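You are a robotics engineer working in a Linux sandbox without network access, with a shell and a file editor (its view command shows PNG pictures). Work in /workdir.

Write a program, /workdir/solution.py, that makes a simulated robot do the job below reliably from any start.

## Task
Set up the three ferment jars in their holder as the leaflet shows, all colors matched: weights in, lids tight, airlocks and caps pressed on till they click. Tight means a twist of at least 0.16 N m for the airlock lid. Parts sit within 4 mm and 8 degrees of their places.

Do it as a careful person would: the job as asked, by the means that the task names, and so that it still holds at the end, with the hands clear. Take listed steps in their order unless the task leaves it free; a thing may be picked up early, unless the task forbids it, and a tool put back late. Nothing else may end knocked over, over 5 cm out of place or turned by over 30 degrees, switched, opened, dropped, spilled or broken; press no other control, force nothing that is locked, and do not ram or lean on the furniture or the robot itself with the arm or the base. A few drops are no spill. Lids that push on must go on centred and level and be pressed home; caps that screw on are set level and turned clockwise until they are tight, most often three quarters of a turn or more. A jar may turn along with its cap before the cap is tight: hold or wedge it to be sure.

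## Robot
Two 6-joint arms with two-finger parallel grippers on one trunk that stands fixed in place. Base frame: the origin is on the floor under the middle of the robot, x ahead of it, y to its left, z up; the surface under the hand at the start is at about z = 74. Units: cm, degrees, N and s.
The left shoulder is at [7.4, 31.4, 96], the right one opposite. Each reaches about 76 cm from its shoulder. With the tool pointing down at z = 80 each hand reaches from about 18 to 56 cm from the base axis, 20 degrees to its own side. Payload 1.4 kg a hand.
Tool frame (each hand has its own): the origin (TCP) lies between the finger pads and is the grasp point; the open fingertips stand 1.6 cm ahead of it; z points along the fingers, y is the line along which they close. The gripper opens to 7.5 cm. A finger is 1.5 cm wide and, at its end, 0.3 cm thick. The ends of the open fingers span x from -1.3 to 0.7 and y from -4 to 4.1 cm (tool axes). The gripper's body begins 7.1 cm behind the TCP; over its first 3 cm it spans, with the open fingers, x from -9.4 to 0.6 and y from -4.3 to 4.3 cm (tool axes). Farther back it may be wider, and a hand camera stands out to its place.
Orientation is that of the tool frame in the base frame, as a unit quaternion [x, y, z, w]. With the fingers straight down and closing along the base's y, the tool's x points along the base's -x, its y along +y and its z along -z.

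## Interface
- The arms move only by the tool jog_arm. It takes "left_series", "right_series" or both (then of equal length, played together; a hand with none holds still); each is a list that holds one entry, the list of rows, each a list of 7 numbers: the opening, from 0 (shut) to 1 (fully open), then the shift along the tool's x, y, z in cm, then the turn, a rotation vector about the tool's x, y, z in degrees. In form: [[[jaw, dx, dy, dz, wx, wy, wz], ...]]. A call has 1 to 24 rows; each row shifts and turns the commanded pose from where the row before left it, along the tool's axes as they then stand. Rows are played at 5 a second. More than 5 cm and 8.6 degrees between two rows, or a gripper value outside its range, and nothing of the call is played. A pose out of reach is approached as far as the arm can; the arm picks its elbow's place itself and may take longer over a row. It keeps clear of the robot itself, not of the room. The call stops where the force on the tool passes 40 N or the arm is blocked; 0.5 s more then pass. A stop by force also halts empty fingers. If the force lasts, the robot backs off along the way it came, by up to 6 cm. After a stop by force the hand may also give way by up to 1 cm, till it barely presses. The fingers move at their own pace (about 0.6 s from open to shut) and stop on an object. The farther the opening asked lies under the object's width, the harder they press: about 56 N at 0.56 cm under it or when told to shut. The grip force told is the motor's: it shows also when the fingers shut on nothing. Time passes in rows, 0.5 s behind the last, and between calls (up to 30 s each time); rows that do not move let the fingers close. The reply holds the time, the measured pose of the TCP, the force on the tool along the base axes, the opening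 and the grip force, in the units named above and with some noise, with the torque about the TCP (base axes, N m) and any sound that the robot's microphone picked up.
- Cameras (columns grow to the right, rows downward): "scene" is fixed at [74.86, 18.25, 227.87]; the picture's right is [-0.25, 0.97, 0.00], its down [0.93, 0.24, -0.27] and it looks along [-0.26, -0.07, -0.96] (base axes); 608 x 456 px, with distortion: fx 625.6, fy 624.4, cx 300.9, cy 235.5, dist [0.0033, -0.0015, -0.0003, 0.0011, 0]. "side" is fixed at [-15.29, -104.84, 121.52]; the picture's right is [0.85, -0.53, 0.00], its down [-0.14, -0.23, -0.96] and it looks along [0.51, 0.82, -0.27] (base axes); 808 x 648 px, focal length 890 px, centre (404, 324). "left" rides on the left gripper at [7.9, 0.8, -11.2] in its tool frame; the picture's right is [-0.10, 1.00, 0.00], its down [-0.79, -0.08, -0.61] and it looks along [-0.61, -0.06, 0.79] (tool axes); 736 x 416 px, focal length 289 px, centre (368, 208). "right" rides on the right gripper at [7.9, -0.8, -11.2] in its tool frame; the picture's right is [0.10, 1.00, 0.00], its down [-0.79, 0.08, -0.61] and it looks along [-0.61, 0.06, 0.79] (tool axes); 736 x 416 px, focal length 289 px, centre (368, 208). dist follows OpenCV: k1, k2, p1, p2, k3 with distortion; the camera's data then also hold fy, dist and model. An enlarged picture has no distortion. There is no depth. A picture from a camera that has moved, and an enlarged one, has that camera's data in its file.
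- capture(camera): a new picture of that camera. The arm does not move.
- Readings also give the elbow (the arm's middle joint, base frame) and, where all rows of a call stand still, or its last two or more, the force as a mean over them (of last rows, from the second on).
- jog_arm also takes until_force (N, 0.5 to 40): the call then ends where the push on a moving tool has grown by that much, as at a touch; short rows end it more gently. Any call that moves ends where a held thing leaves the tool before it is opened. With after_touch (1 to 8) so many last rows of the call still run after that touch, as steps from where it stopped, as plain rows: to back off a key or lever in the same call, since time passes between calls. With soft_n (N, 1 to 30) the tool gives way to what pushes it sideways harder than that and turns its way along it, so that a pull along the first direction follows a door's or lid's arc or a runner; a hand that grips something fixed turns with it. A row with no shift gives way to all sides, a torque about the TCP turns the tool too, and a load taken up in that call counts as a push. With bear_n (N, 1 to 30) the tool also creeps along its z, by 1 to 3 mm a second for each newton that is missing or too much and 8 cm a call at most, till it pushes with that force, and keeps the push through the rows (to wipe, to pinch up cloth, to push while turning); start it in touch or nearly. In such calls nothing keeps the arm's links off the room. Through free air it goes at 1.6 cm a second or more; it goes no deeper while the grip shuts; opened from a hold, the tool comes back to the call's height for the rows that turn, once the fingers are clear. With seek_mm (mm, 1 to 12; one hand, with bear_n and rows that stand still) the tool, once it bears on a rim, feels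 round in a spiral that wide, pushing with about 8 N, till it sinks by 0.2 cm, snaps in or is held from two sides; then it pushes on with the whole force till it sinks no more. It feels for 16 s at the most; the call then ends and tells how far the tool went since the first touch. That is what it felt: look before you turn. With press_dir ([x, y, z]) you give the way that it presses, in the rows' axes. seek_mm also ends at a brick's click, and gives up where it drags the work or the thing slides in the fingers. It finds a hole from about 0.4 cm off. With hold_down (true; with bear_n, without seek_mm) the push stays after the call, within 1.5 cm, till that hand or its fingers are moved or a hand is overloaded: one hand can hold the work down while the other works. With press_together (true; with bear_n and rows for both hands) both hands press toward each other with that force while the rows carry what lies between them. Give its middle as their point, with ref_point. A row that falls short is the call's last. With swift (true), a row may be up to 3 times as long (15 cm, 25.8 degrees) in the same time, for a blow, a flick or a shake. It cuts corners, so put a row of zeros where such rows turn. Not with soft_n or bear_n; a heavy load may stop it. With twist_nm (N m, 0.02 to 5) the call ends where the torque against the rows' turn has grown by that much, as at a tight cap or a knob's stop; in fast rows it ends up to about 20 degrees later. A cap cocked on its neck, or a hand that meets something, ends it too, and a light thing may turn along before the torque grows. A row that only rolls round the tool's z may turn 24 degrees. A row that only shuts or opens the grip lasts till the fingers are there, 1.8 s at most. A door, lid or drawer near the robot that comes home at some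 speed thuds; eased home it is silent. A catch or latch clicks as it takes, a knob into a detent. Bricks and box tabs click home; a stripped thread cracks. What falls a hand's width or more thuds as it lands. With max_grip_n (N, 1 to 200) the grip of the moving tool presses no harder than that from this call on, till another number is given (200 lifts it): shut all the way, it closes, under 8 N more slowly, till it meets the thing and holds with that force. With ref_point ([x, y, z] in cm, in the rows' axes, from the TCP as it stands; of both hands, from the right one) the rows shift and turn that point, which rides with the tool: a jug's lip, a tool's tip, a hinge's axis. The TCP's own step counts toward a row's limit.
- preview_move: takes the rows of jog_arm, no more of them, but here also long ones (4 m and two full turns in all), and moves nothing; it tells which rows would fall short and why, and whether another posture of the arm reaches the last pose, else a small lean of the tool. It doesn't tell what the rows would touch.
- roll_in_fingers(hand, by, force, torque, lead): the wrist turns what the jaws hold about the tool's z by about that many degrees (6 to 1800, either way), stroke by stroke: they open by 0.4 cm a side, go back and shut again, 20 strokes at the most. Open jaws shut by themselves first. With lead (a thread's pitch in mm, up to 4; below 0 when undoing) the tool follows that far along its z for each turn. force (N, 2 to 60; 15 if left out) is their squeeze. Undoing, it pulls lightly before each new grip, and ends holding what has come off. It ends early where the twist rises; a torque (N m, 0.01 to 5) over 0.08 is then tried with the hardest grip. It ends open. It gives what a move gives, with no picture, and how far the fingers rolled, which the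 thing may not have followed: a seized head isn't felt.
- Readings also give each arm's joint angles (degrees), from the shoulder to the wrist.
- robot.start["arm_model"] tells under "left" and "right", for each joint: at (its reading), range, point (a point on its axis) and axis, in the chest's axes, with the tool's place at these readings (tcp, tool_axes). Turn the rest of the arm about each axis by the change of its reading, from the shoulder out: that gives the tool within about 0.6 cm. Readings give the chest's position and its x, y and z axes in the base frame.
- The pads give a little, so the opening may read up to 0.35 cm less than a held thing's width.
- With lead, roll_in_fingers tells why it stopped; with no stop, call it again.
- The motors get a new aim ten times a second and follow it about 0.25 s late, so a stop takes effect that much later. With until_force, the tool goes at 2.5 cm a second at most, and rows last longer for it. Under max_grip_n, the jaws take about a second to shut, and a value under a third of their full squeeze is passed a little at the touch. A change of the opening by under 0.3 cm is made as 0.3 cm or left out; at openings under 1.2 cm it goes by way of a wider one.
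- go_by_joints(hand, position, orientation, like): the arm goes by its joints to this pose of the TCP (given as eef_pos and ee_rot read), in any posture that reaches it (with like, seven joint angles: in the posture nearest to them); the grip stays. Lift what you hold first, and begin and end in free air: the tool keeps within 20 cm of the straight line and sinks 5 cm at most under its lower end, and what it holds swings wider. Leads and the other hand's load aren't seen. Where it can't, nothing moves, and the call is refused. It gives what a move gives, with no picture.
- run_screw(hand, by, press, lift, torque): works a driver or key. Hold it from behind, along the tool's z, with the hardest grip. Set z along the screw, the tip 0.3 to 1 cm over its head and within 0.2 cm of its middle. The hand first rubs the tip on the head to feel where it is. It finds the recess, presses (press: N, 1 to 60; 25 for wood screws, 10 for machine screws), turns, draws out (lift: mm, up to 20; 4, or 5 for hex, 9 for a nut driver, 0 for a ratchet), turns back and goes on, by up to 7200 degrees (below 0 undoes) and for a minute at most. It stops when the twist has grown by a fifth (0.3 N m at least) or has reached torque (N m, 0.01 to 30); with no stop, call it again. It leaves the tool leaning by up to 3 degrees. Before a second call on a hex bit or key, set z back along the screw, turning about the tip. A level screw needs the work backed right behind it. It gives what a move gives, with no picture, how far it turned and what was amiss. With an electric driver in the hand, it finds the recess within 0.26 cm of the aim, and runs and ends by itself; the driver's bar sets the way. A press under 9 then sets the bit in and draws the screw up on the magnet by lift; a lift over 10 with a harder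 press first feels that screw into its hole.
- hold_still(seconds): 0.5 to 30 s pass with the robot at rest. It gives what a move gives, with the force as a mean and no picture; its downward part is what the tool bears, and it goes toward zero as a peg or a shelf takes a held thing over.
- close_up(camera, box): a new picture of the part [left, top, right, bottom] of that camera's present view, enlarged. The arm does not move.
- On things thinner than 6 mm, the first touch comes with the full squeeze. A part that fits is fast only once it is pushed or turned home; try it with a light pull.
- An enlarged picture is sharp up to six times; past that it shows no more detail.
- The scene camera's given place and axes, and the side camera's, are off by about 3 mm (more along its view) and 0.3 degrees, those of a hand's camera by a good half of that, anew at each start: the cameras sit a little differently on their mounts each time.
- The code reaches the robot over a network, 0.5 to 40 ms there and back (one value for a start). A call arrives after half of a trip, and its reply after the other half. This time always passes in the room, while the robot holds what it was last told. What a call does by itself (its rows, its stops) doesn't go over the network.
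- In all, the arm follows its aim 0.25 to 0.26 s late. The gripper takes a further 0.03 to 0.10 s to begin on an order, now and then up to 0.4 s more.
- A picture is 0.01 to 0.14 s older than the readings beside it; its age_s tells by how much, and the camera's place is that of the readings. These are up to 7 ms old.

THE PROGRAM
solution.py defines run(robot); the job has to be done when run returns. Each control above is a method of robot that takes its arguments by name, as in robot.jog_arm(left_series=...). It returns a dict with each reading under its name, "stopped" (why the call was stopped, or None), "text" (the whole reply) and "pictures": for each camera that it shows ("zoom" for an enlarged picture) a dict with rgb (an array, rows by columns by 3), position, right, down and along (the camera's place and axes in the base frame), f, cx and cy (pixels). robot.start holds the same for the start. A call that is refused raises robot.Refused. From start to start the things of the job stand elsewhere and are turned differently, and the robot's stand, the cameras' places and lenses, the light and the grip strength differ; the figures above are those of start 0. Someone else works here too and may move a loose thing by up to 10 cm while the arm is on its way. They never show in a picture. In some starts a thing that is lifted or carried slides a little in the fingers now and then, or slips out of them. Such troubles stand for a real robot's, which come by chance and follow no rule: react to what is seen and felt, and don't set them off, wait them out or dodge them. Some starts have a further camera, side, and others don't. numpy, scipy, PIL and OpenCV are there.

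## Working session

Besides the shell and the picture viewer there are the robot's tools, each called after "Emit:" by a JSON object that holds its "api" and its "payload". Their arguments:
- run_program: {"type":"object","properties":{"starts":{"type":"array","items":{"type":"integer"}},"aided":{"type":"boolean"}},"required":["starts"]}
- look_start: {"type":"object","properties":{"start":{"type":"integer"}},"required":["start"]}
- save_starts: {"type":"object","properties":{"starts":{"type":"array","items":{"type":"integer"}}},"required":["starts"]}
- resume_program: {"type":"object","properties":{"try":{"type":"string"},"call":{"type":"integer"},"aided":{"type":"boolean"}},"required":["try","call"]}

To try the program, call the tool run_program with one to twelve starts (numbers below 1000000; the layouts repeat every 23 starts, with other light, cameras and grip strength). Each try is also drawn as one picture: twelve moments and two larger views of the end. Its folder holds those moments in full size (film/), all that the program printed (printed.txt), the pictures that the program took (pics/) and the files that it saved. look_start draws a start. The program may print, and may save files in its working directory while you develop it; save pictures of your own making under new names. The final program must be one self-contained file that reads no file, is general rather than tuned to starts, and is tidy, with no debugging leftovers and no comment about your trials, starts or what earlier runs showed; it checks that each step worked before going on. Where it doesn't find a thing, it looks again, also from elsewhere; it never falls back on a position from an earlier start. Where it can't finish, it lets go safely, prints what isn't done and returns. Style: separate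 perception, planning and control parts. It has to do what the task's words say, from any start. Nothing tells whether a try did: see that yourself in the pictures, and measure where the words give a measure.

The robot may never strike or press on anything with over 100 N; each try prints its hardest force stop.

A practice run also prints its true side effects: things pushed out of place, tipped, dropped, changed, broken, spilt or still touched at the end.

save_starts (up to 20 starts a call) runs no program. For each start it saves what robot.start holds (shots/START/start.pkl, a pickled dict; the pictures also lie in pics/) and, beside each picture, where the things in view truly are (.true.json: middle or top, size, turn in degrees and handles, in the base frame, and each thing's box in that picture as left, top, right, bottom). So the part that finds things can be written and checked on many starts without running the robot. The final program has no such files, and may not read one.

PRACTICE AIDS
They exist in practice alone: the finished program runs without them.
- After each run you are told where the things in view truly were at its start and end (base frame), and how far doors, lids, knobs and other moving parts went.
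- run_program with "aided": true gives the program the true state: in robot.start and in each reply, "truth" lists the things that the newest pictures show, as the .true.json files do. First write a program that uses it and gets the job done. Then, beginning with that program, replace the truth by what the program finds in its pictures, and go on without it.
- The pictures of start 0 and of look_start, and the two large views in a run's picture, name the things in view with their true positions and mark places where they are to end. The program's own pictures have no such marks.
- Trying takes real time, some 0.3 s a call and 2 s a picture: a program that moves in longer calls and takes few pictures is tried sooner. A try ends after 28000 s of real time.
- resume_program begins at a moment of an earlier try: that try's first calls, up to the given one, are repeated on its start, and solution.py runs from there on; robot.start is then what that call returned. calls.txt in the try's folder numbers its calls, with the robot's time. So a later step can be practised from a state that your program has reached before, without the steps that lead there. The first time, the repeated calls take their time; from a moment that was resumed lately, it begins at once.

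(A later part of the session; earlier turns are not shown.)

View /workdir/tmp/a.png

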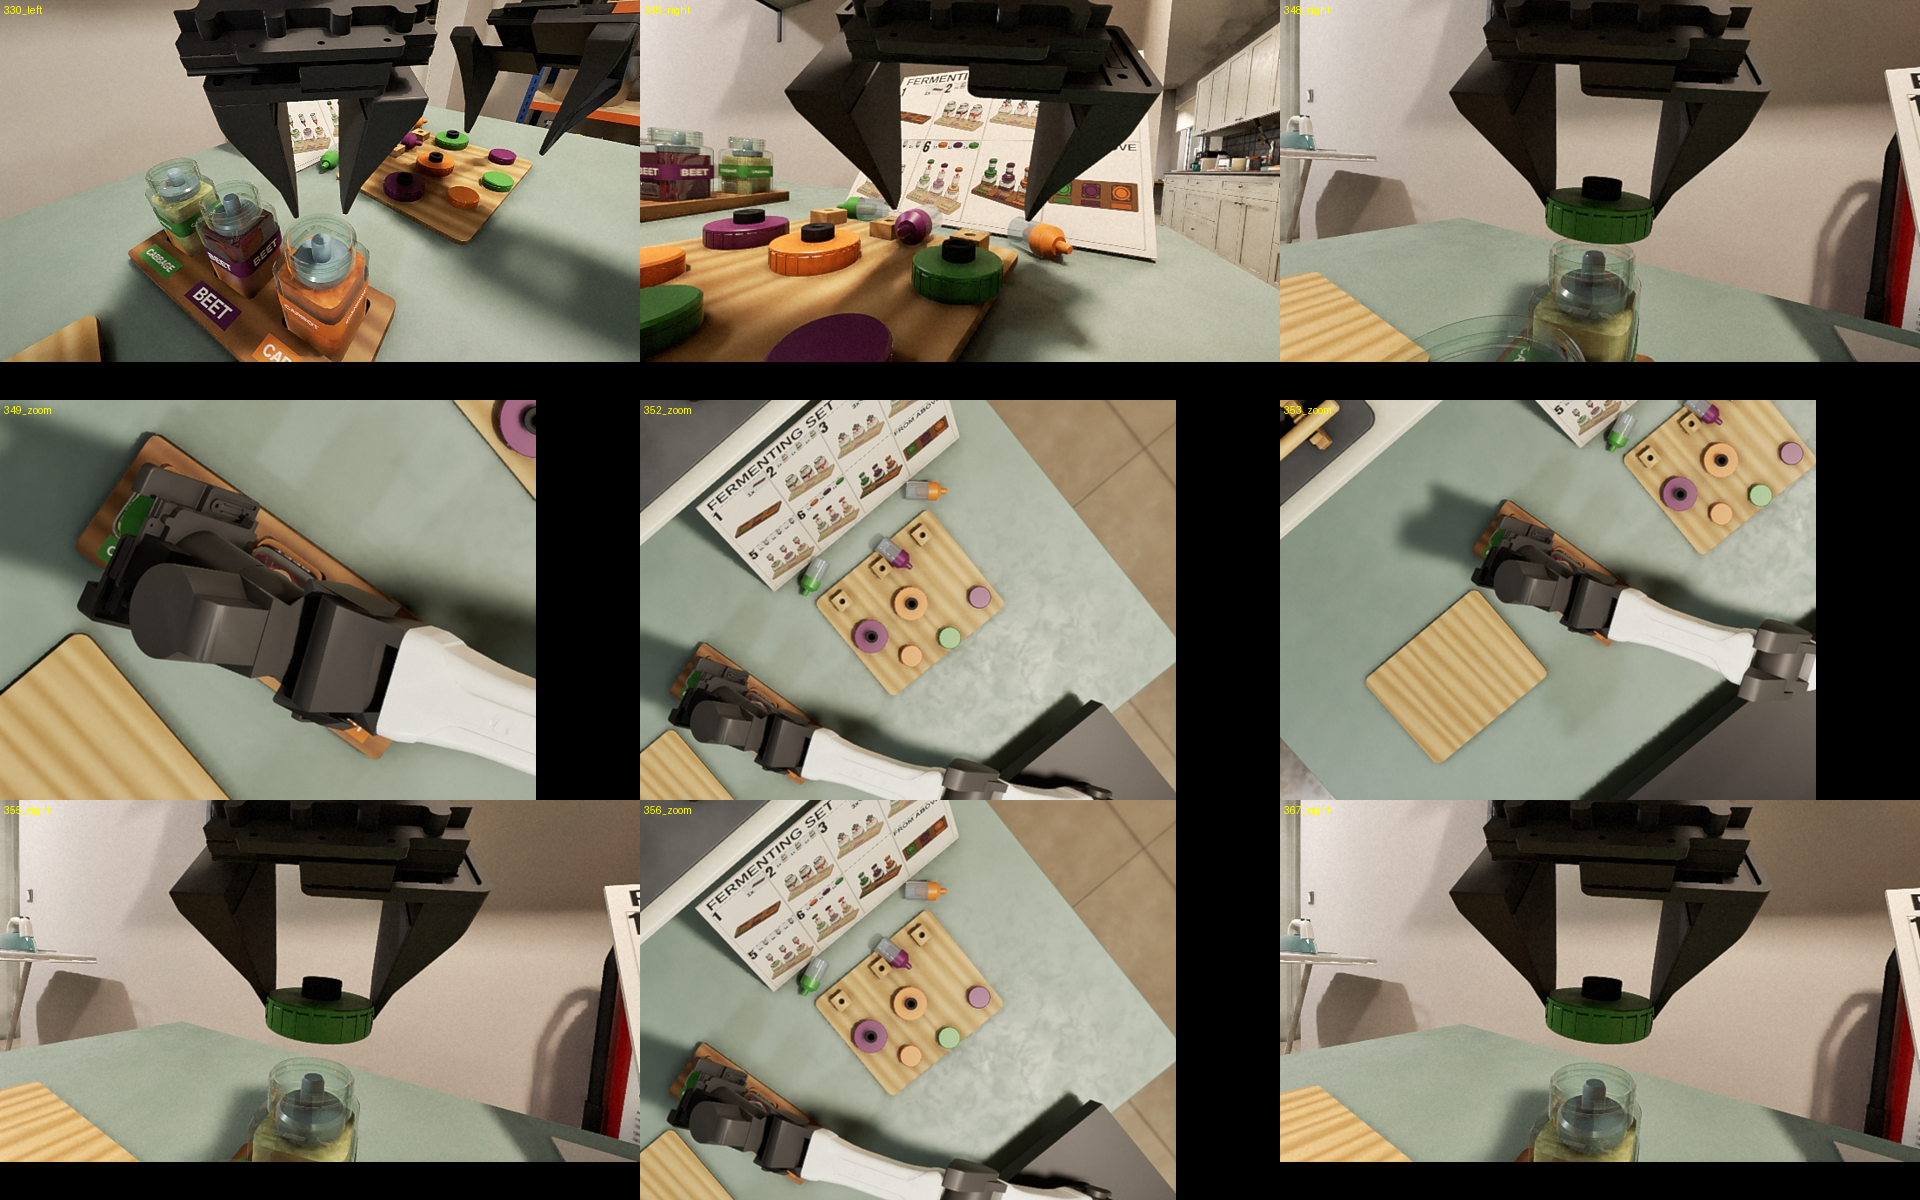

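```bash
cd /workdir && cat src/e_model.py
```

```text
# ======================================================================================
# Perception: what is known of the table and of where the hands and cameras truly are
# ======================================================================================

SHAPES = {
    'holder': holder_shape(), 'jar tray': tray_shape(10, 13),
    'parts tray': tray_shape(11, 13, STANDS), 'leaflet': leaflet_shape(),
    'jar': jar_shape(), 'weight': weight_shape(), 'lid': lid_shape(), 'airlock': airlock_shape(), 'cap': cap_shape(),
}


class Spec(NamedTuple):
    """How a kind of part goes onto the thing below it."""
    below: str
    seat: float         # the height of its foot above that thing's foot in the end
    travel: float       # how far above the seat it meets the rim
    rest: float         # how far above the seat it comes to rest, if it has to be screwed or pressed home
    leeway: float       # how far off centre it may meet the rim
    squeeze: float
    weight: float
    tilts: tuple        # the tilts at which it can lie on the table, the usual one first (degrees)
    tipping: float      # how far from that one it may be let go, and still fall into it


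SPECS = {
    'jar': Spec('holder', POCKET_FLOOR, 1.4, 0.0, 0.17, 50, 3.0, (0, 90), 8),
    'weight': Spec('jar', 7.5, 3.3, 0.0, 0.22, 25, 0.4, (0, 90, 130, 180), 50),
    'lid': Spec('jar', 9.5, 1.3, 0.6, 0.14, 30, 0.15, (0, 90, 152, 180), 55),
    'airlock': Spec('lid', 1.4, 1.2, 0.1, 0.14, 35, 0.1, (90, 180), 70),
    'cap': Spec('airlock', 6.33, 0.7, 0.1, 0.1, 35, 0.05, (0, 90, 180), 50),
}


class Thing:
    """A thing on the table. Its pose is kept relative to its base: a hand, another thing or nothing."""

    def __init__(self, kind, colour=None, T=None):
        self.kind, self.colour = kind, colour
        self.base, self.local = None, T
        self.seated = False     # it rests in its place
        self.engaged = False    # its thread or its snap has taken, so that it must not be lifted
        self.fitted = False     # it is screwed or pressed home, where it has to be
        self.tried = set()      # the grips that have been used on it
        self.upset = False      # it has fallen or could not be found, so that it may lie any way
        self.misses = []        # the places at which it got lost

    @property
    def shape(self):
        return SHAPES[self.kind]

    def __str__(self):
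        return f'{self.colour} {self.kind}' if self.colour else self.kind

    @property
    def T(self):
        base = np.eye(4) if self.base is None else self.base.T
        return None if base is None or self.local is None else base @ self.local

    @T.setter
    def T(self, T):
        self.local = T if self.base is None else inv(self.base.T) @ T

    def attach(self, base):
        T, self.base = self.T, base
        self.T = T

    def lose(self, fallen=False):
        if self.T is not None:
            self.misses.append(self.T[:3, 3])
            self.upset |= self.overturned
        self.upset |= fallen or len(self.misses) > 1
        self.base, self.local, self.seated = None, None, False

    @property
    def overturned(self):
        return self.kind != 'airlock' and tilt_of(self.T) > 40


class Calibration:
    """A Kalman filter over the errors of the cameras' poses and the places of the large flat things.

    An arm's errors are offsets of its six joints, of its base and of its tool.
    """

    ARM = np.r_[[1.3 * DEG] * 6, [0.8] * 3, [0.4 * DEG] * 3, [0.2] * 3, [0.4 * DEG] * 3]
    SCENE = np.r_[0.4, 0.4, 0.8, [0.35 * DEG] * 3]
    PLANAR = [0, 1, 5]

    def __init__(self, landmarks):
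        deviations = {'left': self.ARM, 'right': self.ARM, 'scene': self.SCENE}
        deviations.update({thing: np.array([1.0, 1.0, 3 * DEG]) for thing in landmarks})
        ends = np.cumsum([len(d) for d in deviations.values()])
        self.index = {key: np.arange(end - len(d), end) for (key, d), end in zip(deviations.items(), ends)}
        self.covariance = np.diag(np.concatenate(list(deviations.values())) ** 2)
        self.errors = {key: np.zeros(len(deviations[key])) for key in ('left', 'right', 'scene')}

    def loosen(self, thing, shift, turn):
        """Allows for the thing having moved by about that much (cm, degrees)."""
        i = self.index[thing]
        self.covariance[i, i] += np.array([shift, shift, turn * DEG]) ** 2

    def _model(self, shot, thing):
        lever = transport(thing.T[:3, 3] - shot.T[:3, 3])
        H = np.zeros((6, len(self.covariance)))
        H[:, self.index[shot.camera.name]] = -lever @ shot.sensitivity()
        if thing in self.index:
            H[self.PLANAR, self.index[thing]] = 1
        play = spread(0.08, 0.2) if shot.hand else spread(0.03, 0.02)
        return H, lever @ np.linalg.inv(play) @ lever.T

    def expectation(self, shot, thing):
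        """The covariance of the pose at which this shot will show the thing."""
        H, noise = self._model(shot, thing)
        return H @ self.covariance @ H.T + noise

    def update(self, shot, thing, fit):
        H, noise = self._model(shot, thing)
        prior = H @ self.covariance @ H.T + noise
        gain = self.covariance @ H.T @ np.linalg.inv(prior)
        step = gain @ difference(fit.T, thing.T)
        self.covariance -= gain @ (prior - np.linalg.inv(np.linalg.inv(prior) + fit.information)) @ gain.T
        for key, i in self.index.items():
            if key in self.errors:
                self.errors[key] += step[i]
            elif key.local is not None:
                key.T = stepped(key.T, np.eye(6)[:, self.PLANAR] @ step[i])


class SceneCamera:
    """The fixed camera, described like an arm that never moves."""

    name, q, shape, mount = 'scene', None, None, np.eye(4)

    def __init__(self, picture, calibration):
        self.lens, self.given, self.errors = picture, View(picture).camera, calibration.errors['scene']

    def pose_at(self, _):
        return stepped(self.given, self.errors)

    def sensitivity(self, _):
        return np.eye(6)


class Shot:
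    """A picture and the posture it was taken in, so that its camera's pose follows the calibration."""

    def __init__(self, camera, picture, arms):
        self.camera, self.q, self.hand, self._view = camera, camera.q, camera.shape, View(picture)
        self.other_hands = [(arm.shape, arm.T) for arm in arms if arm is not camera]
        self.correction = np.eye(4)

    @property
    def T(self):
        return self.correction @ self.camera.pose_at(self.q)

    def sensitivity(self):
        return self.camera.sensitivity(self.q)

    def view(self, things=()):
        """The picture, with the hands and these things as what may hide others."""
        hands = self.other_hands + [(self.hand, self.T)] * bool(self.hand)
        self._view.camera = self.T @ self.camera.mount
        self._view.blockers = [(thing.shape, thing.T) for thing in things] + hands
        return self._view


def ground_height(points, boards):
    """The height of the table, or of the tray or holder, under each point."""
    height = np.full(points.shape[:-1], TABLE)
    for board in boards:
        x, y, top = BOARD_SIZES[board.kind]
        local = apply(inv(board.T), points)[..., :2]
        height = np.where((np.abs(local) < (x / 2, y / 2)).all(-1), TABLE + top, height)
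        for pocket in POCKETS if board.kind == 'holder' else ():
            height = np.where((np.abs(local - pocket) < POCKET_HALF).all(-1), TABLE + POCKET_FLOOR, height)
    return height


def resting_pose(shape, T, boards):
    """The pose near T in which the thing's middle lies lowest: level, or tipped over the edge of a board."""
    middle = apply(T, shape.middle)
    points = apply(T, shape.skin) - middle
    points = points[points[:, 2] < points[:, 2].min() + 1.3]
    ground = ground_height(points + middle, boards)
    if np.ptp(ground) == 0:
        return shifted(T, UP * (ground[0] - points[:, 2].min() - middle[2]))
    points = points[::len(points) // 250 + 1]
    tips = np.array([np.zeros(3)] + [level(a * DEG) * tip * DEG for tip in range(3, 25, 3) for a in range(0, 360, 30)])
    moved = points @ Rotation.from_rotvec(tips).as_matrix().transpose(0, 2, 1)
    heights = (ground_height(moved + middle, boards) - moved[..., 2]).max(1)
    best = (heights + 0.1 * np.linalg.norm(tips, axis=1)).argmin()
    return shifted(turned(T, tips[best], middle), UP * (heights[best] - middle[2]))


def rests(kind, tilt, step):
    """The poses in which a part lies at that tilt with its colour over the origin, turned in steps of degrees."""
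    shape = SHAPES[kind]
    yaws = range(0, 360 if tilt % 180 else 90 if kind == 'jar' else 1, step)
    turns = [rot(UP * yaw * DEG) @ rot((0, tilt * DEG, 0)) for yaw in yaws]
    return [pose(-np.r_[R[:2, 2] * shape.coat[:, 2].mean(), (shape.extent @ R[2]).min()], R) for R in turns]


def pose_doubt(thing, T, shift, height, tilt, yaw):
    """The information matrix for a thing at about T. A round thing's turn about its axis is left alone."""
    if abs(T[2, 2]) > 0.7:
        turn = spread(1, (tilt, tilt, yaw if thing.kind == 'jar' else 0.5), T[:3, :3])
    else:
        aside = unit(np.cross(UP, T[:3, 2]))
        axes = np.column_stack([aside, np.cross(T[:3, 2], aside), T[:3, 2]])
        turn = spread(1, (tilt, yaw, tilt if thing.kind == 'jar' else 0.5), axes)
    information = spread((shift, shift, height), 1)
    information[3:, 3:] = turn[3:, 3:]
    lever = transport(T[:3, :3] @ thing.shape.middle)
    return lever.T @ information @ lever


def likely_poses(sights, thing, known):
    """Poses at which a thing's paints show, the best first: each with its score, and whether that is in a stand."""
    for sight in sights:
        sight.account_for(known)
    boards = [other for other in known if other.kind in BOARD_SIZES]
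    z = TABLE + {'jar': 5.0, 'airlock': 2.4}.get(thing.kind, 1.6)
    ways = [T for tilt in SPECS[thing.kind].tilts[:None if thing.upset else 1] for T in rests(thing.kind, tilt, 15)]
    matches = []
    for spot in colour_spots(sights, own_paint(thing), z, 7, boards):
        poses = [shifted(T, np.r_[spot[:2], ground_height(spot, boards)]) for T in ways]
        matches += [(*match, False) for match in match_paints(sights, thing, poses, spot, 2.0)]
    for tray in boards if thing.kind == 'airlock' else ():
        for x, y in STANDS if tray.kind == 'parts tray' else ():
            T = tray.T @ pose((x, y, STAND_SEAT))
            if colour_lead(sights, thing, T, known) > 0:
                matches += [(*match, True) for match in match_paints(sights, thing, [T], T[:3, 3] + 3 * UP, 0.3)]
    points = np.vstack([thing.shape.extent[::4], np.outer((0.5, 1, 1.5), thing.shape.middle)])
    room = clearance(np.array([match[1] for match in matches] + [np.eye(4)]), points, set(known) - set(boards), False)
    matches = [(score + 0.3 * min(0, spare + 0.6), *rest) for (score, *rest), spare in zip(matches, room)]
    return sorted((match for match in matches if match[0] > -0.2), key=first, reverse=True)


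def apart(kind, A, B):
    """Whether two poses of a part differ by so much that each needs a fit of its own."""
    return max(np.linalg.norm(A[:2, 3] - B[:2, 3]) / 1.5, abs(A[2, 3] - B[2, 3]) / 0.5,
               angle_between(A[:3, 2], B[:3, 2]) / (9 * DEG),
               abs(difference(A, B)[5]) / (20 * DEG) * (kind == 'jar')) > 1


def rests_near(shape, T, known):
    """How a thing would come to rest at T, and how it would if the edge of a board were a little elsewhere."""
    boards = [other for other in known if other.kind in BOARD_SIZES]
    nudges = [np.zeros(3)] + [0.6 * level(a * DEG) for a in range(0, 360, 90)]
    return [shifted(resting_pose(shape, shifted(T, nudge), boards), -nudge) for nudge in nudges]


def find_part(sights, thing, known):
    """Looks for a thing among what the known things leave unexplained. Gives its pose, or None."""
    doubt, effort = ((0.5, 0.4, 7, 8), 10) if thing.upset else ((0.35, 0.15, 3, 7), 4)
    best, tried = (-np.inf, None), []
    for score, T, in_stand in likely_poses(sights, thing, known):
        if (score + 0.65) / 2 < best[0] or len(tried) >= 3 * effort:
            break
        if sum(np.linalg.norm(T[:2, 3] - other[:2, 3]) < 4.5 for other in tried) >= effort and not in_stand:
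            continue
        for rest in [T] if in_stand else rests_near(thing.shape, T, known):
            if all(apart(thing.kind, rest, other) for other in tried):
                tried.append(rest)
                views = clearest_views([sight.shot.view(known) for sight in sights], thing.shape, rest)
                fit = search_pose(views, thing.shape, rest, pose_doubt(thing, rest, *doubt), 0.3, 1, 100 * effort)
                misses = sum(np.linalg.norm(fit.T[:3, 3] - miss) < 1.5 for miss in thing.misses)
                if score + fit.merit > 0.4 and colour_lead(sights, thing, fit.T, known) > -0.03:
                    best = max(best, ((score + fit.merit) / 2 - 0.15 * misses, fit.T), key=first)
    return best[1]


def tell_pose(sights, thing, guess, known):
    """Compares, in close-ups, all the ways in which a thing may lie. Gives the pose that fits best, or None."""
    starts, tried, best = [], [guess], (0.0, None)
    for _, T, in_stand in likely_poses(sights, thing, known):
        rivals = [other for other in starts if abs(tilt_of(other) - tilt_of(T)) < 1]
        if len(rivals) < 3 and all(apart(thing.kind, T, other) for other in rivals):
            starts.append(T)
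            for rest in [T] if in_stand else rests_near(thing.shape, T, known):
                tried += [rest] * all(apart(thing.kind, rest, other) for other in tried)
    for T in (T for tilt in SPECS[thing.kind].tilts for T in rests(thing.kind, tilt, 30)):
        centred = shifted(T, apply(guess, thing.shape.middle) - apply(T, thing.shape.middle))
        rest = rests_near(thing.shape, centred, known)[0]
        tried += [rest] * all(apart(thing.kind, rest, other) for other in tried)
    views = [sight.shot.view(known) for sight in sights]
    for T in tried:
        joint = search_pose(views, thing.shape, T, pose_doubt(thing, T, 0.5, 0.3, 5, 8), 0.3, 2, 1200)
        fits = [search_pose([view], thing.shape, joint.T, pose_doubt(thing, joint.T, 0.15, 0.15, 1.5, 2), 0.3, 1, 200)
                for view in views]
        evidence = sum(fit.length * (fit.merit - 0.004 * joint.surprise - 0.25) for fit in fits)
        if colour_lead(sights, thing, joint.T, known) > -0.03:
            best = max(best, (evidence, joint.T), key=first)
    return best[1]


def clearest_views(views, shape, T, count=4):
    """The views that show the most of a shape, in the most detail."""
    points = apply(T, shape.extent[::3])
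    worth = [view.shows(points).mean() ** 2 * view.scale(T[:3, 3]) for view in views]
    return [views[i] for i in np.argsort(worth)[::-1][:count] if worth[i] >= 0.3 * max(worth)]


class World:
    """The things of the job, each with its pose once it has been found."""

    KINDS = ('jar', 'weight', 'lid', 'airlock', 'cap')

    def __init__(self):
        self.holder, self.leaflet = Thing('holder'), Thing('leaflet')
        self.trays = [Thing('parts tray'), Thing('jar tray')]
        self.boards = [self.holder, *self.trays]
        self.parts = {kind: [Thing(kind, None if kind == 'weight' else colour) for colour in COLOURS]
                      for kind in self.KINDS}
        self.things = [*self.boards, self.leaflet, *itertools.chain(*self.parts.values())]

    def known(self, but=()):
        return [thing for thing in self.things if thing not in but and thing.T is not None]

    def place_of(self, part):
        """The part's place in the row of three."""
        return self.parts[part.kind].index(part)

    def below(self, part):
        kind = SPECS[part.kind].below
        return self.holder if kind == 'holder' else self.parts[kind][self.place_of(part)]

    def seat(self, part, below=None):
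        """The pose in which a part is to end, given that of the thing below it."""
        x, y = POCKETS[self.place_of(part)] if part.kind == 'jar' else (0, 0)
        return (self.below(part).T if below is None else below) @ pose((x, y, SPECS[part.kind].seat))

    def final_pose(self, part):
        """The same before the things below it are in their places."""
        below = self.below(part)
        return self.seat(part, None if below is self.holder else self.final_pose(below))

    def put_in_seat(self, part, fitted):
        """Notes that a part rests in its place, and from now on moves with the holder."""
        part.base, part.seated, part.fitted, part.upset = self.holder, True, fitted, False
        part.T = shifted(self.seat(part), UP * (0 if fitted else SPECS[part.kind].rest))

    def loose(self):
        return [thing for thing in self.known() if thing.kind in SPECS and thing.base is None]

    def fixed_to(self, thing):
        return [thing] + [other for other in self.known() if other.base is thing]

    def missing(self):
        return [thing for thing in self.things if thing.local is None]


class Eyes:
    """Takes pictures and keeps the world and the calibration up to date with them."""

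    def __init__(self, robot, world, calibration, arms):
        self.robot, self.world, self.calibration, self.arms = robot, world, calibration, arms
        self.scene = SceneCamera(robot.start['pictures']['scene'], calibration)
        self.gains = {}

    def shoot(self, camera, points=None, most=3.0):
        """A picture; enlarged, by most at the most, to what it takes to show these points."""
        if points is None:
            picture = self.robot.capture(camera=camera.name)['pictures'][camera.name]
        else:
            view = View(camera.lens, camera.pose_at(camera.q) @ camera.mount)
            size = np.array(view.size, float)
            pixels = np.clip(view.project(points), 0, size)
            span = size * np.clip((np.ptp(pixels, axis=0) / size).max(), 1 / most, 1)
            low = np.clip((pixels.min(0) + pixels.max(0) - span) / 2, 0, size - span)
            corners = [int(value) for value in np.r_[low, low + span]]
            picture = self.robot.close_up(camera=camera.name, box=corners)['pictures']['zoom']
        if camera is not self.scene:
            camera.locate(View(picture).camera @ inv(camera.mount))
        return Shot(camera, picture, self.arms)

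    def overview(self):
        """Enlarged pictures of the whole table from the fixed camera."""
        return [self.shoot(self.scene, box((22, y, TABLE), (76, y + 44, TABLE + 2)), 4) for y in (-52, -14, 24)]

    def sights(self, shots):
        for name in {shot.camera.name for shot in shots} - set(self.gains):
            self.gains[name] = colour_balance([shot.view() for shot in shots if shot.camera.name == name])
        return [Sight(shot, self.gains[shot.camera.name]) for shot in shots]

    def fit_board(self, shot, board):
        group, doubt = self.world.fixed_to(board), self.calibration.expectation(shot, board)
        effort = (3, 2000) if np.diag(doubt)[:2].max() > 0.5 ** 2 else (1, 300)
        view = shot.view(self.world.known(group))
        return search_pose([view], Group(group), board.T, np.linalg.inv(doubt), 0.5, *effort)

    def calibrate(self, shots, boards):
        """Refines the cameras' poses and the boards' places, beginning with the most telling pictures.

        Gives the boards that ought to show but are not where they were thought to be.
        """
        pairs, merits = [], {}
        for shot, board in itertools.product(shots, (board for board in boards if board.local is not None)):
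            group = self.world.fixed_to(board)
            length = seen_edges(shot.view(self.world.known(group)), Group(group), board.T, 1.0)[3].sum()
            if length > 35:
                pairs.append((length * (self.fit_board(shot, board).merit - 0.3 if len(shots) > 1 else 1), shot, board))
        for _, shot, board in sorted(pairs, key=first, reverse=True):
            fit = self.fit_board(shot, board)
            merits[board] = max(merits.get(board, 0), fit.merit)
            if fit.merit > 0.35 and fit.surprise < 30:
                self.calibration.update(shot, board, fit)
        return [board for board, merit in merits.items() if merit <= 0.35]

    def follow_boards(self, shots):
        """Calibrates, and allows for boards having been nudged. Gives those that have gone farther."""
        for board in self.world.boards:
            self.calibration.loosen(board, 0.08, 0.3)
        strayed = self.calibrate(shots, self.world.boards)
        if strayed and all(shot.hand for shot in shots):
            region = np.vstack([apply(board.T, 1.2 * board.shape.corners) for board in strayed])
            second = self.shoot(self.scene, region, 4)
            shots, strayed = [second, *shots], self.calibrate([second], strayed)
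        for board in strayed:
            self.calibration.loosen(board, 1.0, 3.0)
        return self.calibrate(shots, strayed)

    def find_board(self, sights, board):
        """Finds the holder or a tray roughly, with the camera that shows it best."""
        x, y, top = BOARD_SIZES[board.kind]
        pattern, yaws = (HOLDER_PATTERN, 360) if board is self.world.holder else (board_pattern(x / 2, y / 2), 180)
        taken = [other.T for other in self.world.boards if other.local is not None]
        best = (None, 0.25)
        for name in ('scene', 'left', 'right'):
            own = [sight for sight in sights if sight.shot.camera.name == name]
            if own and best[1] < 0.5:
                found = find_flat(own, pattern, TABLE + top, np.arange(0, yaws, 6) * DEG, taken)
                best = max(best, found, key=lambda pair: pair[1])
        board.T = best[0]
        self.calibration.loosen(board, 1.0, 2.0)

    def tell_trays_apart(self, shots):
        """The trays differ in their width and in the stands that one of them has, more likely at its far side."""
        def merit(tray, place, T):
            doubts = [(shot.view(), self.calibration.expectation(shot, place)) for shot in shots]
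            return sum(search_pose([view], tray.shape, T, np.linalg.inv(doubt), 0.6, 1, 500).score
                       for view, doubt in doubts if view.shows(apply(place.T, place.shape.extent)).mean() > 0.6)

        trays, best = self.world.trays, {}
        for tray, place in itertools.product(trays, trays):
            poses = [place.T @ pose(rotation=rot(UP * k * np.pi / 2)) for k in range(4)]
            best[tray, place] = max(((merit(tray, place, T) + 0.1 * T[0, 0], T) for T in poses), key=first)
        places = max(itertools.permutations(trays),
                     key=lambda places: sum(best[pair][0] for pair in zip(trays, places)))
        for tray, place in zip(trays, places):
            tray.T = best[tray, place][1]

    def find_leaflet(self, sights):
        leaflet = self.world.leaflet
        near = [sight for sight in sights if sight.shot.hand]
        T, score = find_flat(near, LEAFLET_PATTERN, TABLE + 0.3, np.arange(-45, 46, 3) * DEG)
        if score > 0.3:
            views = clearest_views([sight.shot.view() for sight in near], leaflet.shape, T)
            leaflet.T = search_pose(views, leaflet.shape, T, spread((0.5, 1.5, 0.05), (0.1, 0.1, 1.5)), 1.0, 2, 600).T

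    def find_parts(self, sights, parts):
        for part in sorted(parts, key=lambda part: -part.shape.radius):
            part.T = find_part(sights, part, self.world.known([part]))

    def forget_moved(self, sights):
        """Forgets the places of the loose parts whose colours no longer show there. Gives these parts."""
        gone = []
        for part in self.world.loose():
            shares = [colour_share(sight, part, self.world.known([part])) for sight in sights]
            if max((share for share in shares if share is not None), default=1) < 0.2:
                gone.append(part)
        for part in gone:
            part.lose()
        return gone

    def make_out(self, shots):
        """Finds whatever is missing or has moved in pictures of the whole table."""
        world, sights = self.world, self.sights(shots)
        for board in self.follow_boards(shots):
            board.lose()
        for boards in ([world.holder], world.trays):
            lost = [board for board in boards if board.local is None]
            for board in lost:
                for sight in sights:
                    sight.account_for(())
                self.find_board(sights, board)
            if lost and boards is world.trays and all(tray.local is not None for tray in boards):
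                self.tell_trays_apart(shots)
            self.calibrate(shots, lost)
        for sight in sights:
            sight.account_for(())
        if world.leaflet.local is None:
            self.find_leaflet(sights)
        self.forget_moved(sights)
        self.find_parts(sights, [thing for thing in world.missing() if thing.kind in SPECS])
        for thing in world.missing():
            thing.upset = True

    def watch(self, arm):
        """Looks round with a hand, and anew for loose parts that have moved. Tells if the holder is in its place."""
        shots = [self.shoot(arm)]
        strayed = self.follow_boards(shots)
        sights = self.sights(shots)
        self.find_parts(sights, self.forget_moved(sights))
        return self.world.holder not in strayed

    def measure(self, shots, thing, information):
        """Fits a thing, with whatever is fixed to it, near where it is thought to be."""
        group = self.world.fixed_to(thing)
        views = [shot.view(self.world.known(group)) for shot in shots]
        shape, spacing = (Group(group), 0.3) if thing.kind in BOARD_SIZES else (thing.shape, 0.15)
        fits = [search_pose(views, shape, thing.T, information, spacing, 4, 1500)]
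        if fits[0].score < 0.42:
            fits.append(search_pose(views, shape, thing.T, information / 3, spacing, 8, 4000))
        return max(fits, key=lambda fit: fit.score - 0.004 * surprise(fit.T, thing.T, information) ** 0.8)

    def inspect(self, arm, part):
        """Measures a part that the hand is to take or has set down. A glimpse or another colour does not count."""
        shot = self.shoot(arm, apply(part.T, 1.15 * part.shape.corners - (0, 0, 0.3)), 3)
        doubt = (0.2, 0.25, 1.5, 1) if part.seated else (0.4, 0.25, 4, 8)
        fit = self.measure([shot], part, pose_doubt(part, part.T, *doubt))
        seen = fit.length > 6 and colour_lead(self.sights([shot]), part, fit.T, self.world.known([part])) > -0.1
        return fit if seen else Fit(part.T)

    def examine(self, shots, part, guess):
        """Settles from close-ups how a part lies that may have fallen any way."""
        T = tell_pose(self.sights(shots), part, guess, self.world.known([part]))
        if T is None:
            part.lose()
        else:
            part.T, part.upset = T, False

    def measure_held(self, shots, arm, slide):
        """Measures how a part sits between the fingers, where it may have slid by about that much."""
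        part, T = arm.held, arm.T
        information = spread((slide, 0.15, slide), (1.5, 15 * slide, 2.0), T[:3, :3])
        if part.kind != 'jar':
            information[3:, 3:] += np.outer(part.T[:3, 2], part.T[:3, 2]) / (0.5 * DEG) ** 2
        lever = transport(apply(T, PINCH) - part.T[:3, 3])
        return self.measure(shots, part, lever.T @ information @ lever)

    def find_in_hand(self, cameras, arm):
        """Measures anew a part that may have swung far round between the fingers."""
        part, start, pinch, fits = arm.held, arm.held.T, apply(arm.T, PINCH), []
        around = pinch + (0.8 * part.shape.reach + 1) * box((-1, -1, -1), (1, 1, 1))
        shots = [self.shoot(camera, around, 4) for camera in cameras]
        for angle in range(-100, 101, 20):
            part.T = turned(start, angle * DEG * arm.T[:3, 1], pinch)
            fit = self.measure_held(shots, arm, 0.5)
            fits.append((fit.merit * fit.length / (fit.length + 10) - 0.0005 * abs(angle), fit))
        part.T = start
        return max(fits, key=first)[1]

    def view_seat(self, part, arm, spotter):
        """Shots of a part at its seat, by the hand and by a spotter, and that seat as the hand's camera has it.

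        The spotter's shot is shifted till both show the thing below the part at the same place.
        """
        world, below = self.world, self.world.below(part)
        around = (apply(world.seat(part), box((-5, -6, 0), (5, 5, 2))) if below is world.holder
                  else apply(below.T, below.shape.extent))
        region = np.vstack([apply(part.T, 1.1 * part.shape.extent), around[around[:, 2] > around[:, 2].max() - 7.2]])
        shots = [self.shoot(arm, region, 4)]
        doubt = spread(0.2, 0.4) if below is world.holder else pose_doubt(below, below.T, 0.17, 0.12, 0.8, 1)
        T = self.measure(shots, below, doubt).T
        if spotter:
            shot = self.shoot(spotter, region, 6)
            loose = self.calibration.expectation(shot, below) + np.linalg.inv(spread(0.15, 0.3))
            fit = self.measure([shot], below, np.linalg.inv(loose))
            if fit.score > 0.25:
                shot.correction = T @ inv(fit.T)
                shots.append(shot)
        return shots, world.seat(part, T)
```

```bash
cd /workdir && cat src/d_detect.py; ls; cat use.sh; cat build.sh
```

```text
# ======================================================================================
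# Perception: finding things by their colours
# ======================================================================================

COLOURS = ('green', 'purple', 'orange')     # in the order of the holder's labels
TABLE_COLOUR = np.array([0.93, 1.0, 0.89])
TABLE_AREA = ((16.0, -62.0), (84.0, 76.0))
TABLE_MARGIN = 30.0                         # how far the table reaches sideways beyond the middles of the trays


def table_grid(low, high, z, step):
    x, y = (np.arange(a, b + step / 2, step) for a, b in zip(low, high))
    return np.dstack([*np.meshgrid(x, y), np.full((len(y), len(x)), z)])


def colour_balance(views):
    """The gains of red, green and blue that give the table its true colour in one camera's pictures."""
    grid = table_grid((20, -35), (60, 55), TABLE, 1.5).reshape(-1, 3)
    colours = np.vstack([sample(v.rgb, v.project(grid)[None])[0][v.shows(grid)] for v in views]) + 1.0
    ratios = colours / colours[:, 1:2] / TABLE_COLOUR
    table = (np.abs(ratios - 1).max(1) < 0.17) & (colours[:, 1] > 50)
    return 1 / np.median(ratios[table], axis=0) if table.sum() > 30 else np.ones(3)


def ramp(x, low, high):
    return np.clip((x - low) / (high - low), 0, 1)


def paint_maps(rgb):
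    """For each paint, how much each pixel looks like it, from 0 to 1."""
    hue, saturation, value = cv2.split(cv2.cvtColor(rgb, cv2.COLOR_RGB2HSV))
    pale = saturation - 0.28 * ramp(value, 130, 45)

    def tint(hues, saturations, saturation=saturation):
        around = (hue - hues[0]) % 360 + hues[0]
        fits = np.minimum(ramp(around, *hues[:2]), ramp(around, hues[3], hues[2]))
        return np.minimum(fits, ramp(saturation, *saturations))

    table = tint((55, 70, 150, 175), (0.0, 0.04)) * ramp(pale, 0.3, 0.2)
    vivid = ramp(saturation + 0.001 * (value - 180) - 0.012 * (hue - 30), 0.62, 0.72)
    glaring = ramp(value, 215, 240) * ramp(hue, 35, 32)
    orange = tint((4, 12, 36, 40), (0.36, 0.44)) * np.maximum(vivid, glaring)
    bluish = ramp((0.8 * rgb[..., 0] + rgb[..., 2]) / (rgb[..., 1] + 0.1), 1.62, 1.665)
    maps = {
        'green': tint((74, 86, 130, 145), (0.2, 0.3), pale), 'green jar': tint((44, 52, 130, 145), (0.18, 0.28), pale),
        'purple': tint((280, 300, 350, 362), (0.13, 0.22)), 'purple jar': tint((280, 300, 368, 378), (0.2, 0.35)),
        'orange': orange, 'orange jar': np.maximum(orange, tint((4, 12, 24, 28), (0.45, 0.58))),
        'blue': np.maximum(tint((135, 165, 220, 250), (0.03, 0.07)) * bluish, 0.45 * ramp(pale, 0.06, 0.0)),
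        'clear': ramp(saturation, 0.45, 0.33) * (1 - 0.6 * table * ramp(saturation, 0.05, 0.1)),
        'wood': tint((8, 16, 46, 54), (0.28, 0.4)),
        'table': tint((55, 70, 190, 205), (0.0, 0.04)) * ramp(pale, 0.34, 0.24),
        'white': ramp(saturation, 0.33, 0.25) * ramp(value, 70, 110) * (1 - table),
    }
    for paint in maps:
        lit = ramp(value, 40, 80) if paint.startswith('orange') else ramp(value, 14, 32)
        maps[paint] = 0.35 + (maps[paint] - 0.35) * lit
    return {**maps, 'black': ramp(value, 110, 70) * ramp(saturation * value, 45, 25)}


def silhouette(points, to_pixels, image, value):
    corners = cv2.convexHull(np.round(np.clip(to_pixels(points), -2000, 4000) * 16).astype(np.int32))
    cv2.fillConvexPoly(image, corners, value, shift=4)


class Sight:
    """The paints that one shot shows, and which of its pixels are not yet accounted for."""

    def __init__(self, shot, gains):
        self.shot = shot
        rgb = cv2.GaussianBlur(shot.view().rgb.astype(np.float32), (0, 0), 0.8)
        self.paints = {paint: np.uint8(255 * amount + 0.5)
                       for paint, amount in paint_maps(rgb * gains.astype(np.float32)).items()}
        self.account_for(())

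    def amount(self, paint, pixels):
        return sample(self.paints[paint], pixels) / np.float32(255)

    def account_for(self, things):
        self.view = view = self.shot.view()
        regions = [apply(T, hull.points) for shape, T in view.blockers for hull in shape.hulls]
        regions += [apply(thing.T, points) for thing in things for points in thing.shape.covers]
        mask = np.ones(view.size[::-1], np.float32)
        for points in regions:
            if view.depth(points).min() > 1:
                silhouette(points, view.project, mask, 0)
        self.open = cv2.erode(mask, np.ones((5, 5)))

    def seen_from_above(self, grid, paints):
        """For each paint, on a level grid: +1 where it is seen, -1 where it is not, 0 where hidden."""
        pixels = self.view.project(grid)
        inside = ((pixels > 0) & (pixels < np.array(self.view.size) - 1)).all(-1) & (self.view.depth(grid) > 3)
        steep = ramp(unit(self.view.eye - grid)[..., 2], 0.3, 0.65)
        weight = (inside * sample(self.open, pixels) * steep).astype(np.float32)
        return {paint: (2 * self.amount(paint, pixels) - 1) * weight for paint in paints}, weight


def merged_from_above(sights, grid, paints):
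    seen = [sight.seen_from_above(grid, paints) for sight in sights]
    total = np.maximum(sum(weight for _, weight in seen), 0.5)
    return {paint: sum(maps[paint] for maps, _ in seen) / total for paint in paints}


def correlate(image, kernel):
    return cv2.filter2D(image, -1, kernel.astype(np.float32), borderType=cv2.BORDER_CONSTANT)


def find_flat(sights, pattern, z, yaws, taken=(), step=0.7):
    """The best pose for a flat pattern of (low corner, high corner, paint, weight), and its score up to 1."""
    grid = table_grid(*TABLE_AREA, z, step)
    paints = {patch[2] for patch in pattern}
    maps = merged_from_above(sights, grid, paints)
    for colour in paints & set(COLOURS):
        maps[colour] = cv2.dilate(maps[colour], np.ones((3, 3)))     # spreads it over a label's lettering
    half = int(max(np.linalg.norm(box(*patch[:2]), axis=1).max() for patch in pattern) / step) + 1
    best = (-np.inf, None)
    for yaw in yaws:
        R = rot(UP * yaw)
        kernels = np.zeros((len(pattern), 2 * half + 1, 2 * half + 1), np.float32)
        for kernel, (low, high, _, weight) in zip(kernels, pattern):
            silhouette(box(low, high), lambda p: p @ R[:2, :2].T / step + half, kernel, 1)
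            kernel *= weight / kernel.sum() / sum(abs(patch[3]) for patch in pattern)
        score = sum(correlate(maps[paint], sum(k for k, patch in zip(kernels, pattern) if patch[2] == paint))
                    for paint in paints)
        for T in taken:
            score[np.linalg.norm(grid - T[:3, 3], axis=-1) < 15] = -1
        at = np.unravel_index(score.argmax(), score.shape)
        best = max(best, (score[at], pose((*grid[at][:2], TABLE), R)), key=lambda pair: pair[0])
    return best[1], best[0]


def board_pattern(x, y):
    """A wooden board with bare table round it."""
    inner = [((-x, -y), (x, 1.5 - y)), ((-x, y - 1.5), (x, y)), ((-x, -y), (1.5 - x, y)), ((x - 1.5, -y), (x, y))]
    outer = [((-x, -y - 2), (x, -y - 0.5)), ((-x, y + 0.5), (x, y + 2)),
             ((-x - 2, -y), (-x - 0.5, y)), ((x + 0.5, -y), (x + 2, y))]
    return ([((-x, -y), (x, y), 'wood', 2)] + [(*patch, 'wood', 1) for patch in inner]
            + [(*patch, 'table', 1) for patch in outer])


HOLDER_PATTERN = board_pattern(14.5, 5.5) + [
    ((x - 3, LABEL_OFFSET - 0.9), (x + 3, LABEL_OFFSET + 0.9), colour, 1.5)
    for x, colour in zip(POCKETS[:2, 0], COLOURS)]
LEAFLET_PATTERN = [((0.5, -20), (2.5, 20), 'white', 3), ((-2.5, -20), (-0.5, 20), 'table', 3),
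                   ((0.5, -20), (2.5, -17), 'white', 0.5), ((0.5, 17), (2.5, 20), 'white', 0.5),
                   ((0.5, -26), (2, -23), 'white', -0.5), ((0.5, 23), (2, 26), 'white', -0.5)]


def own_paint(thing, colour=None):
    return 'blue' if thing.kind == 'weight' else (colour or thing.colour) + ' jar' * (thing.kind == 'jar')


def colour_lead(sights, thing, T, others):
    """By how much the thing's colour outdoes the two others at that pose, from -1 to 1."""
    points, amounts, total = apply(T, thing.shape.coat), np.zeros(len(COLOURS)), 1e-6
    for sight in sights if thing.colour else ():
        view = sight.shot.view(others)
        pixels = view.project(points[view.shows(points)])
        if len(pixels):
            amounts += [sight.amount(own_paint(thing, colour), pixels[None]).sum() * view.scale(T[:3, 3])
                        for colour in COLOURS]
            total += len(pixels) * view.scale(T[:3, 3])
    own = np.array(COLOURS) == thing.colour
    return (amounts[own].sum() - amounts[~own].max()) / total


def colour_share(sight, thing, others):
    """How much of the thing's colour shows where it is thought to be; None if that place can't be seen."""
    view = sight.shot.view(others)
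    facing = thing.shape.coat[~thing.shape.hides(apply(inv(thing.T), view.eye), thing.shape.coat, -0.05)]
    points = apply(thing.T, facing)
    seen = view.shows(points, 6, 0.6)
    if seen.sum() < max(12, 0.6 * len(points)) or view.scale(thing.T[:3, 3]) < 6:
        return None
    size = int(0.7 * view.scale(thing.T[:3, 3])) | 1
    paint = cv2.dilate(cv2.blur(sight.paints[own_paint(thing)], (3, 3)), np.ones((size, size)))
    return sample(paint, view.project(points[seen])[None]).mean() / 255


def colour_spots(sights, paint, z, count, boards):
    """The places at that height with the most of a paint that is not yet accounted for."""
    grid = table_grid(*TABLE_AREA, z, 0.5)
    seen = [sight.seen_from_above(grid, [paint]) for sight in sights]
    amount = sum(np.maximum(maps[paint], 0) for maps, _ in seen) / (sum(weight for _, weight in seen) + 1)
    for board in boards:
        if board.kind == 'holder' and paint.startswith('orange'):     # its wood is nearly of that colour
            amount[(np.abs(apply(inv(board.T), grid)[..., :2]) < np.array(HOLDER_SIZE[:2]) / 2 + 1).all(-1)] *= 0.3
    if len(boards) == len(BOARD_SIZES):
        across = [board.T[1, 3] for board in boards]
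        amount[(grid[..., 1] < min(across) - TABLE_MARGIN) | (grid[..., 1] > max(across) + TABLE_MARGIN)] = 0
    amount = cv2.GaussianBlur(amount, (0, 0), 2.4) - 0.8 * cv2.GaussianBlur(amount, (0, 0), 8)
    spots = []
    while len(spots) < count and amount.max() > 0.02:
        spots.append(grid[np.unravel_index(amount.argmax(), amount.shape)])
        amount[np.linalg.norm(grid - spots[-1], axis=-1) < 3.2] = 0
    return spots


def match_paints(sights, thing, poses, spot, reach, step=0.3):
    """Slides the thing from each pose, by up to reach, to where its paints match. Gives (score, pose) for each."""
    own, near = own_paint(thing), int(reach / step)
    half = int((4 + 1.1 * thing.shape.middle[2]) / step)
    grid = table_grid(spot[:2] - (half + near) * step, spot[:2] + (half + near) * step, spot[2], step)
    names = [own if paint == 'own' else paint for _, paint in thing.shape.paints]
    regions = [[apply(T, points) for points, _ in thing.shape.paints] for T in poses]
    total, area = np.zeros((2, len(poses), (2 * near + 1) ** 2))
    for sight in sights:
        maps, weight = sight.seen_from_above(grid, set(names))
        eye = sight.view.eye
        if weight[half:-half, half:-half].max() < 0.1:
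            continue

        def to_cells(points):
            flat = eye + (points - eye) * (spot[2] - eye[2]) / np.minimum(points[:, 2:] - eye[2], -1)
            return (flat - spot)[:, :2] / step + half

        def summed(image, masks):
            used = masks.any(0)
            windows = np.lib.stride_tricks.sliding_window_view(image, used.shape)[:, :, used]
            sums = masks[:, used].astype(np.float32) @ windows.reshape(total.shape[1], -1).T
            return sums * step ** 2 * unit(eye - spot)[2]

        drawn = np.zeros((len(poses), 2 * half + 1, 2 * half + 1), np.uint8)
        for image, posed in zip(drawn, regions):
            for points, name in sorted(zip(posed, names), key=lambda pair: -np.linalg.norm(pair[0].mean(0) - eye)):
                silhouette(points, to_cells, image, names.index(name) + 1)
        shares = {name: (drawn == names.index(name) + 1) * (0.4 if name == 'clear' else 1) for name in names}
        around = np.array([cv2.dilate(image, np.ones((5, 5))) > 0 for image in drawn]) & (drawn == 0)
        score = (sum(summed(maps[name], share) for name, share in shares.items())
                 - 0.7 * summed(np.maximum(maps[own], 0), around))
        seen = summed(weight, sum(shares.values()))
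        if sight.shot.hand is None:
            seen = seen * ramp(score / (seen + 0.1), -0.6, -0.2)
            score = np.maximum(score, -0.2 * seen)
        total, area = total + score, area + seen
    scores = total / (area + 0.3 * np.pi * thing.shape.radius ** 2)
    return [(score.max(), shifted(T, (np.r_[divmod(score.argmax(), 2 * near + 1)[::-1], near] - near) * step))
            for T, score in zip(poses, scores)]
L
__pycache__
ana_play.py
bench.py
build.sh
dev.py
devkit.py
ed.py
exp_block.py
exp_body.py
exp_cache.py
exp_col.py
exp_det.py
exp_dims.py
exp_err.py
exp_err2.py
exp_far.py
exp_fine.py
exp_fine2.py
exp_fr.py
exp_full.py
exp_g.py
exp_k.py
exp_leaf.py
exp_lid.py
exp_neck.py
exp_one.py
exp_parts.py
exp_plan.py
exp_plan2.py
exp_play.py
exp_prof.py
exp_run1.py
exp_run2.py
exp_stroke.py
exp_sync.py
exp_torque.py
exp_tune.py
exp_upset.py
exp_w.py
kin.py
lib.py
looks.pkl
pics
replay.py
resume.json
runs
shots
showlook.py
showlook2.py
solution.py
src
start0
tmp
tools.py
use.sh
#!/bin/sh
printf "import sys; sys.path.insert(0,'/workdir')\nfrom $1 import run\n" > /workdir/solution.py
cd /workdir; cat src/*.py > lib.py
```

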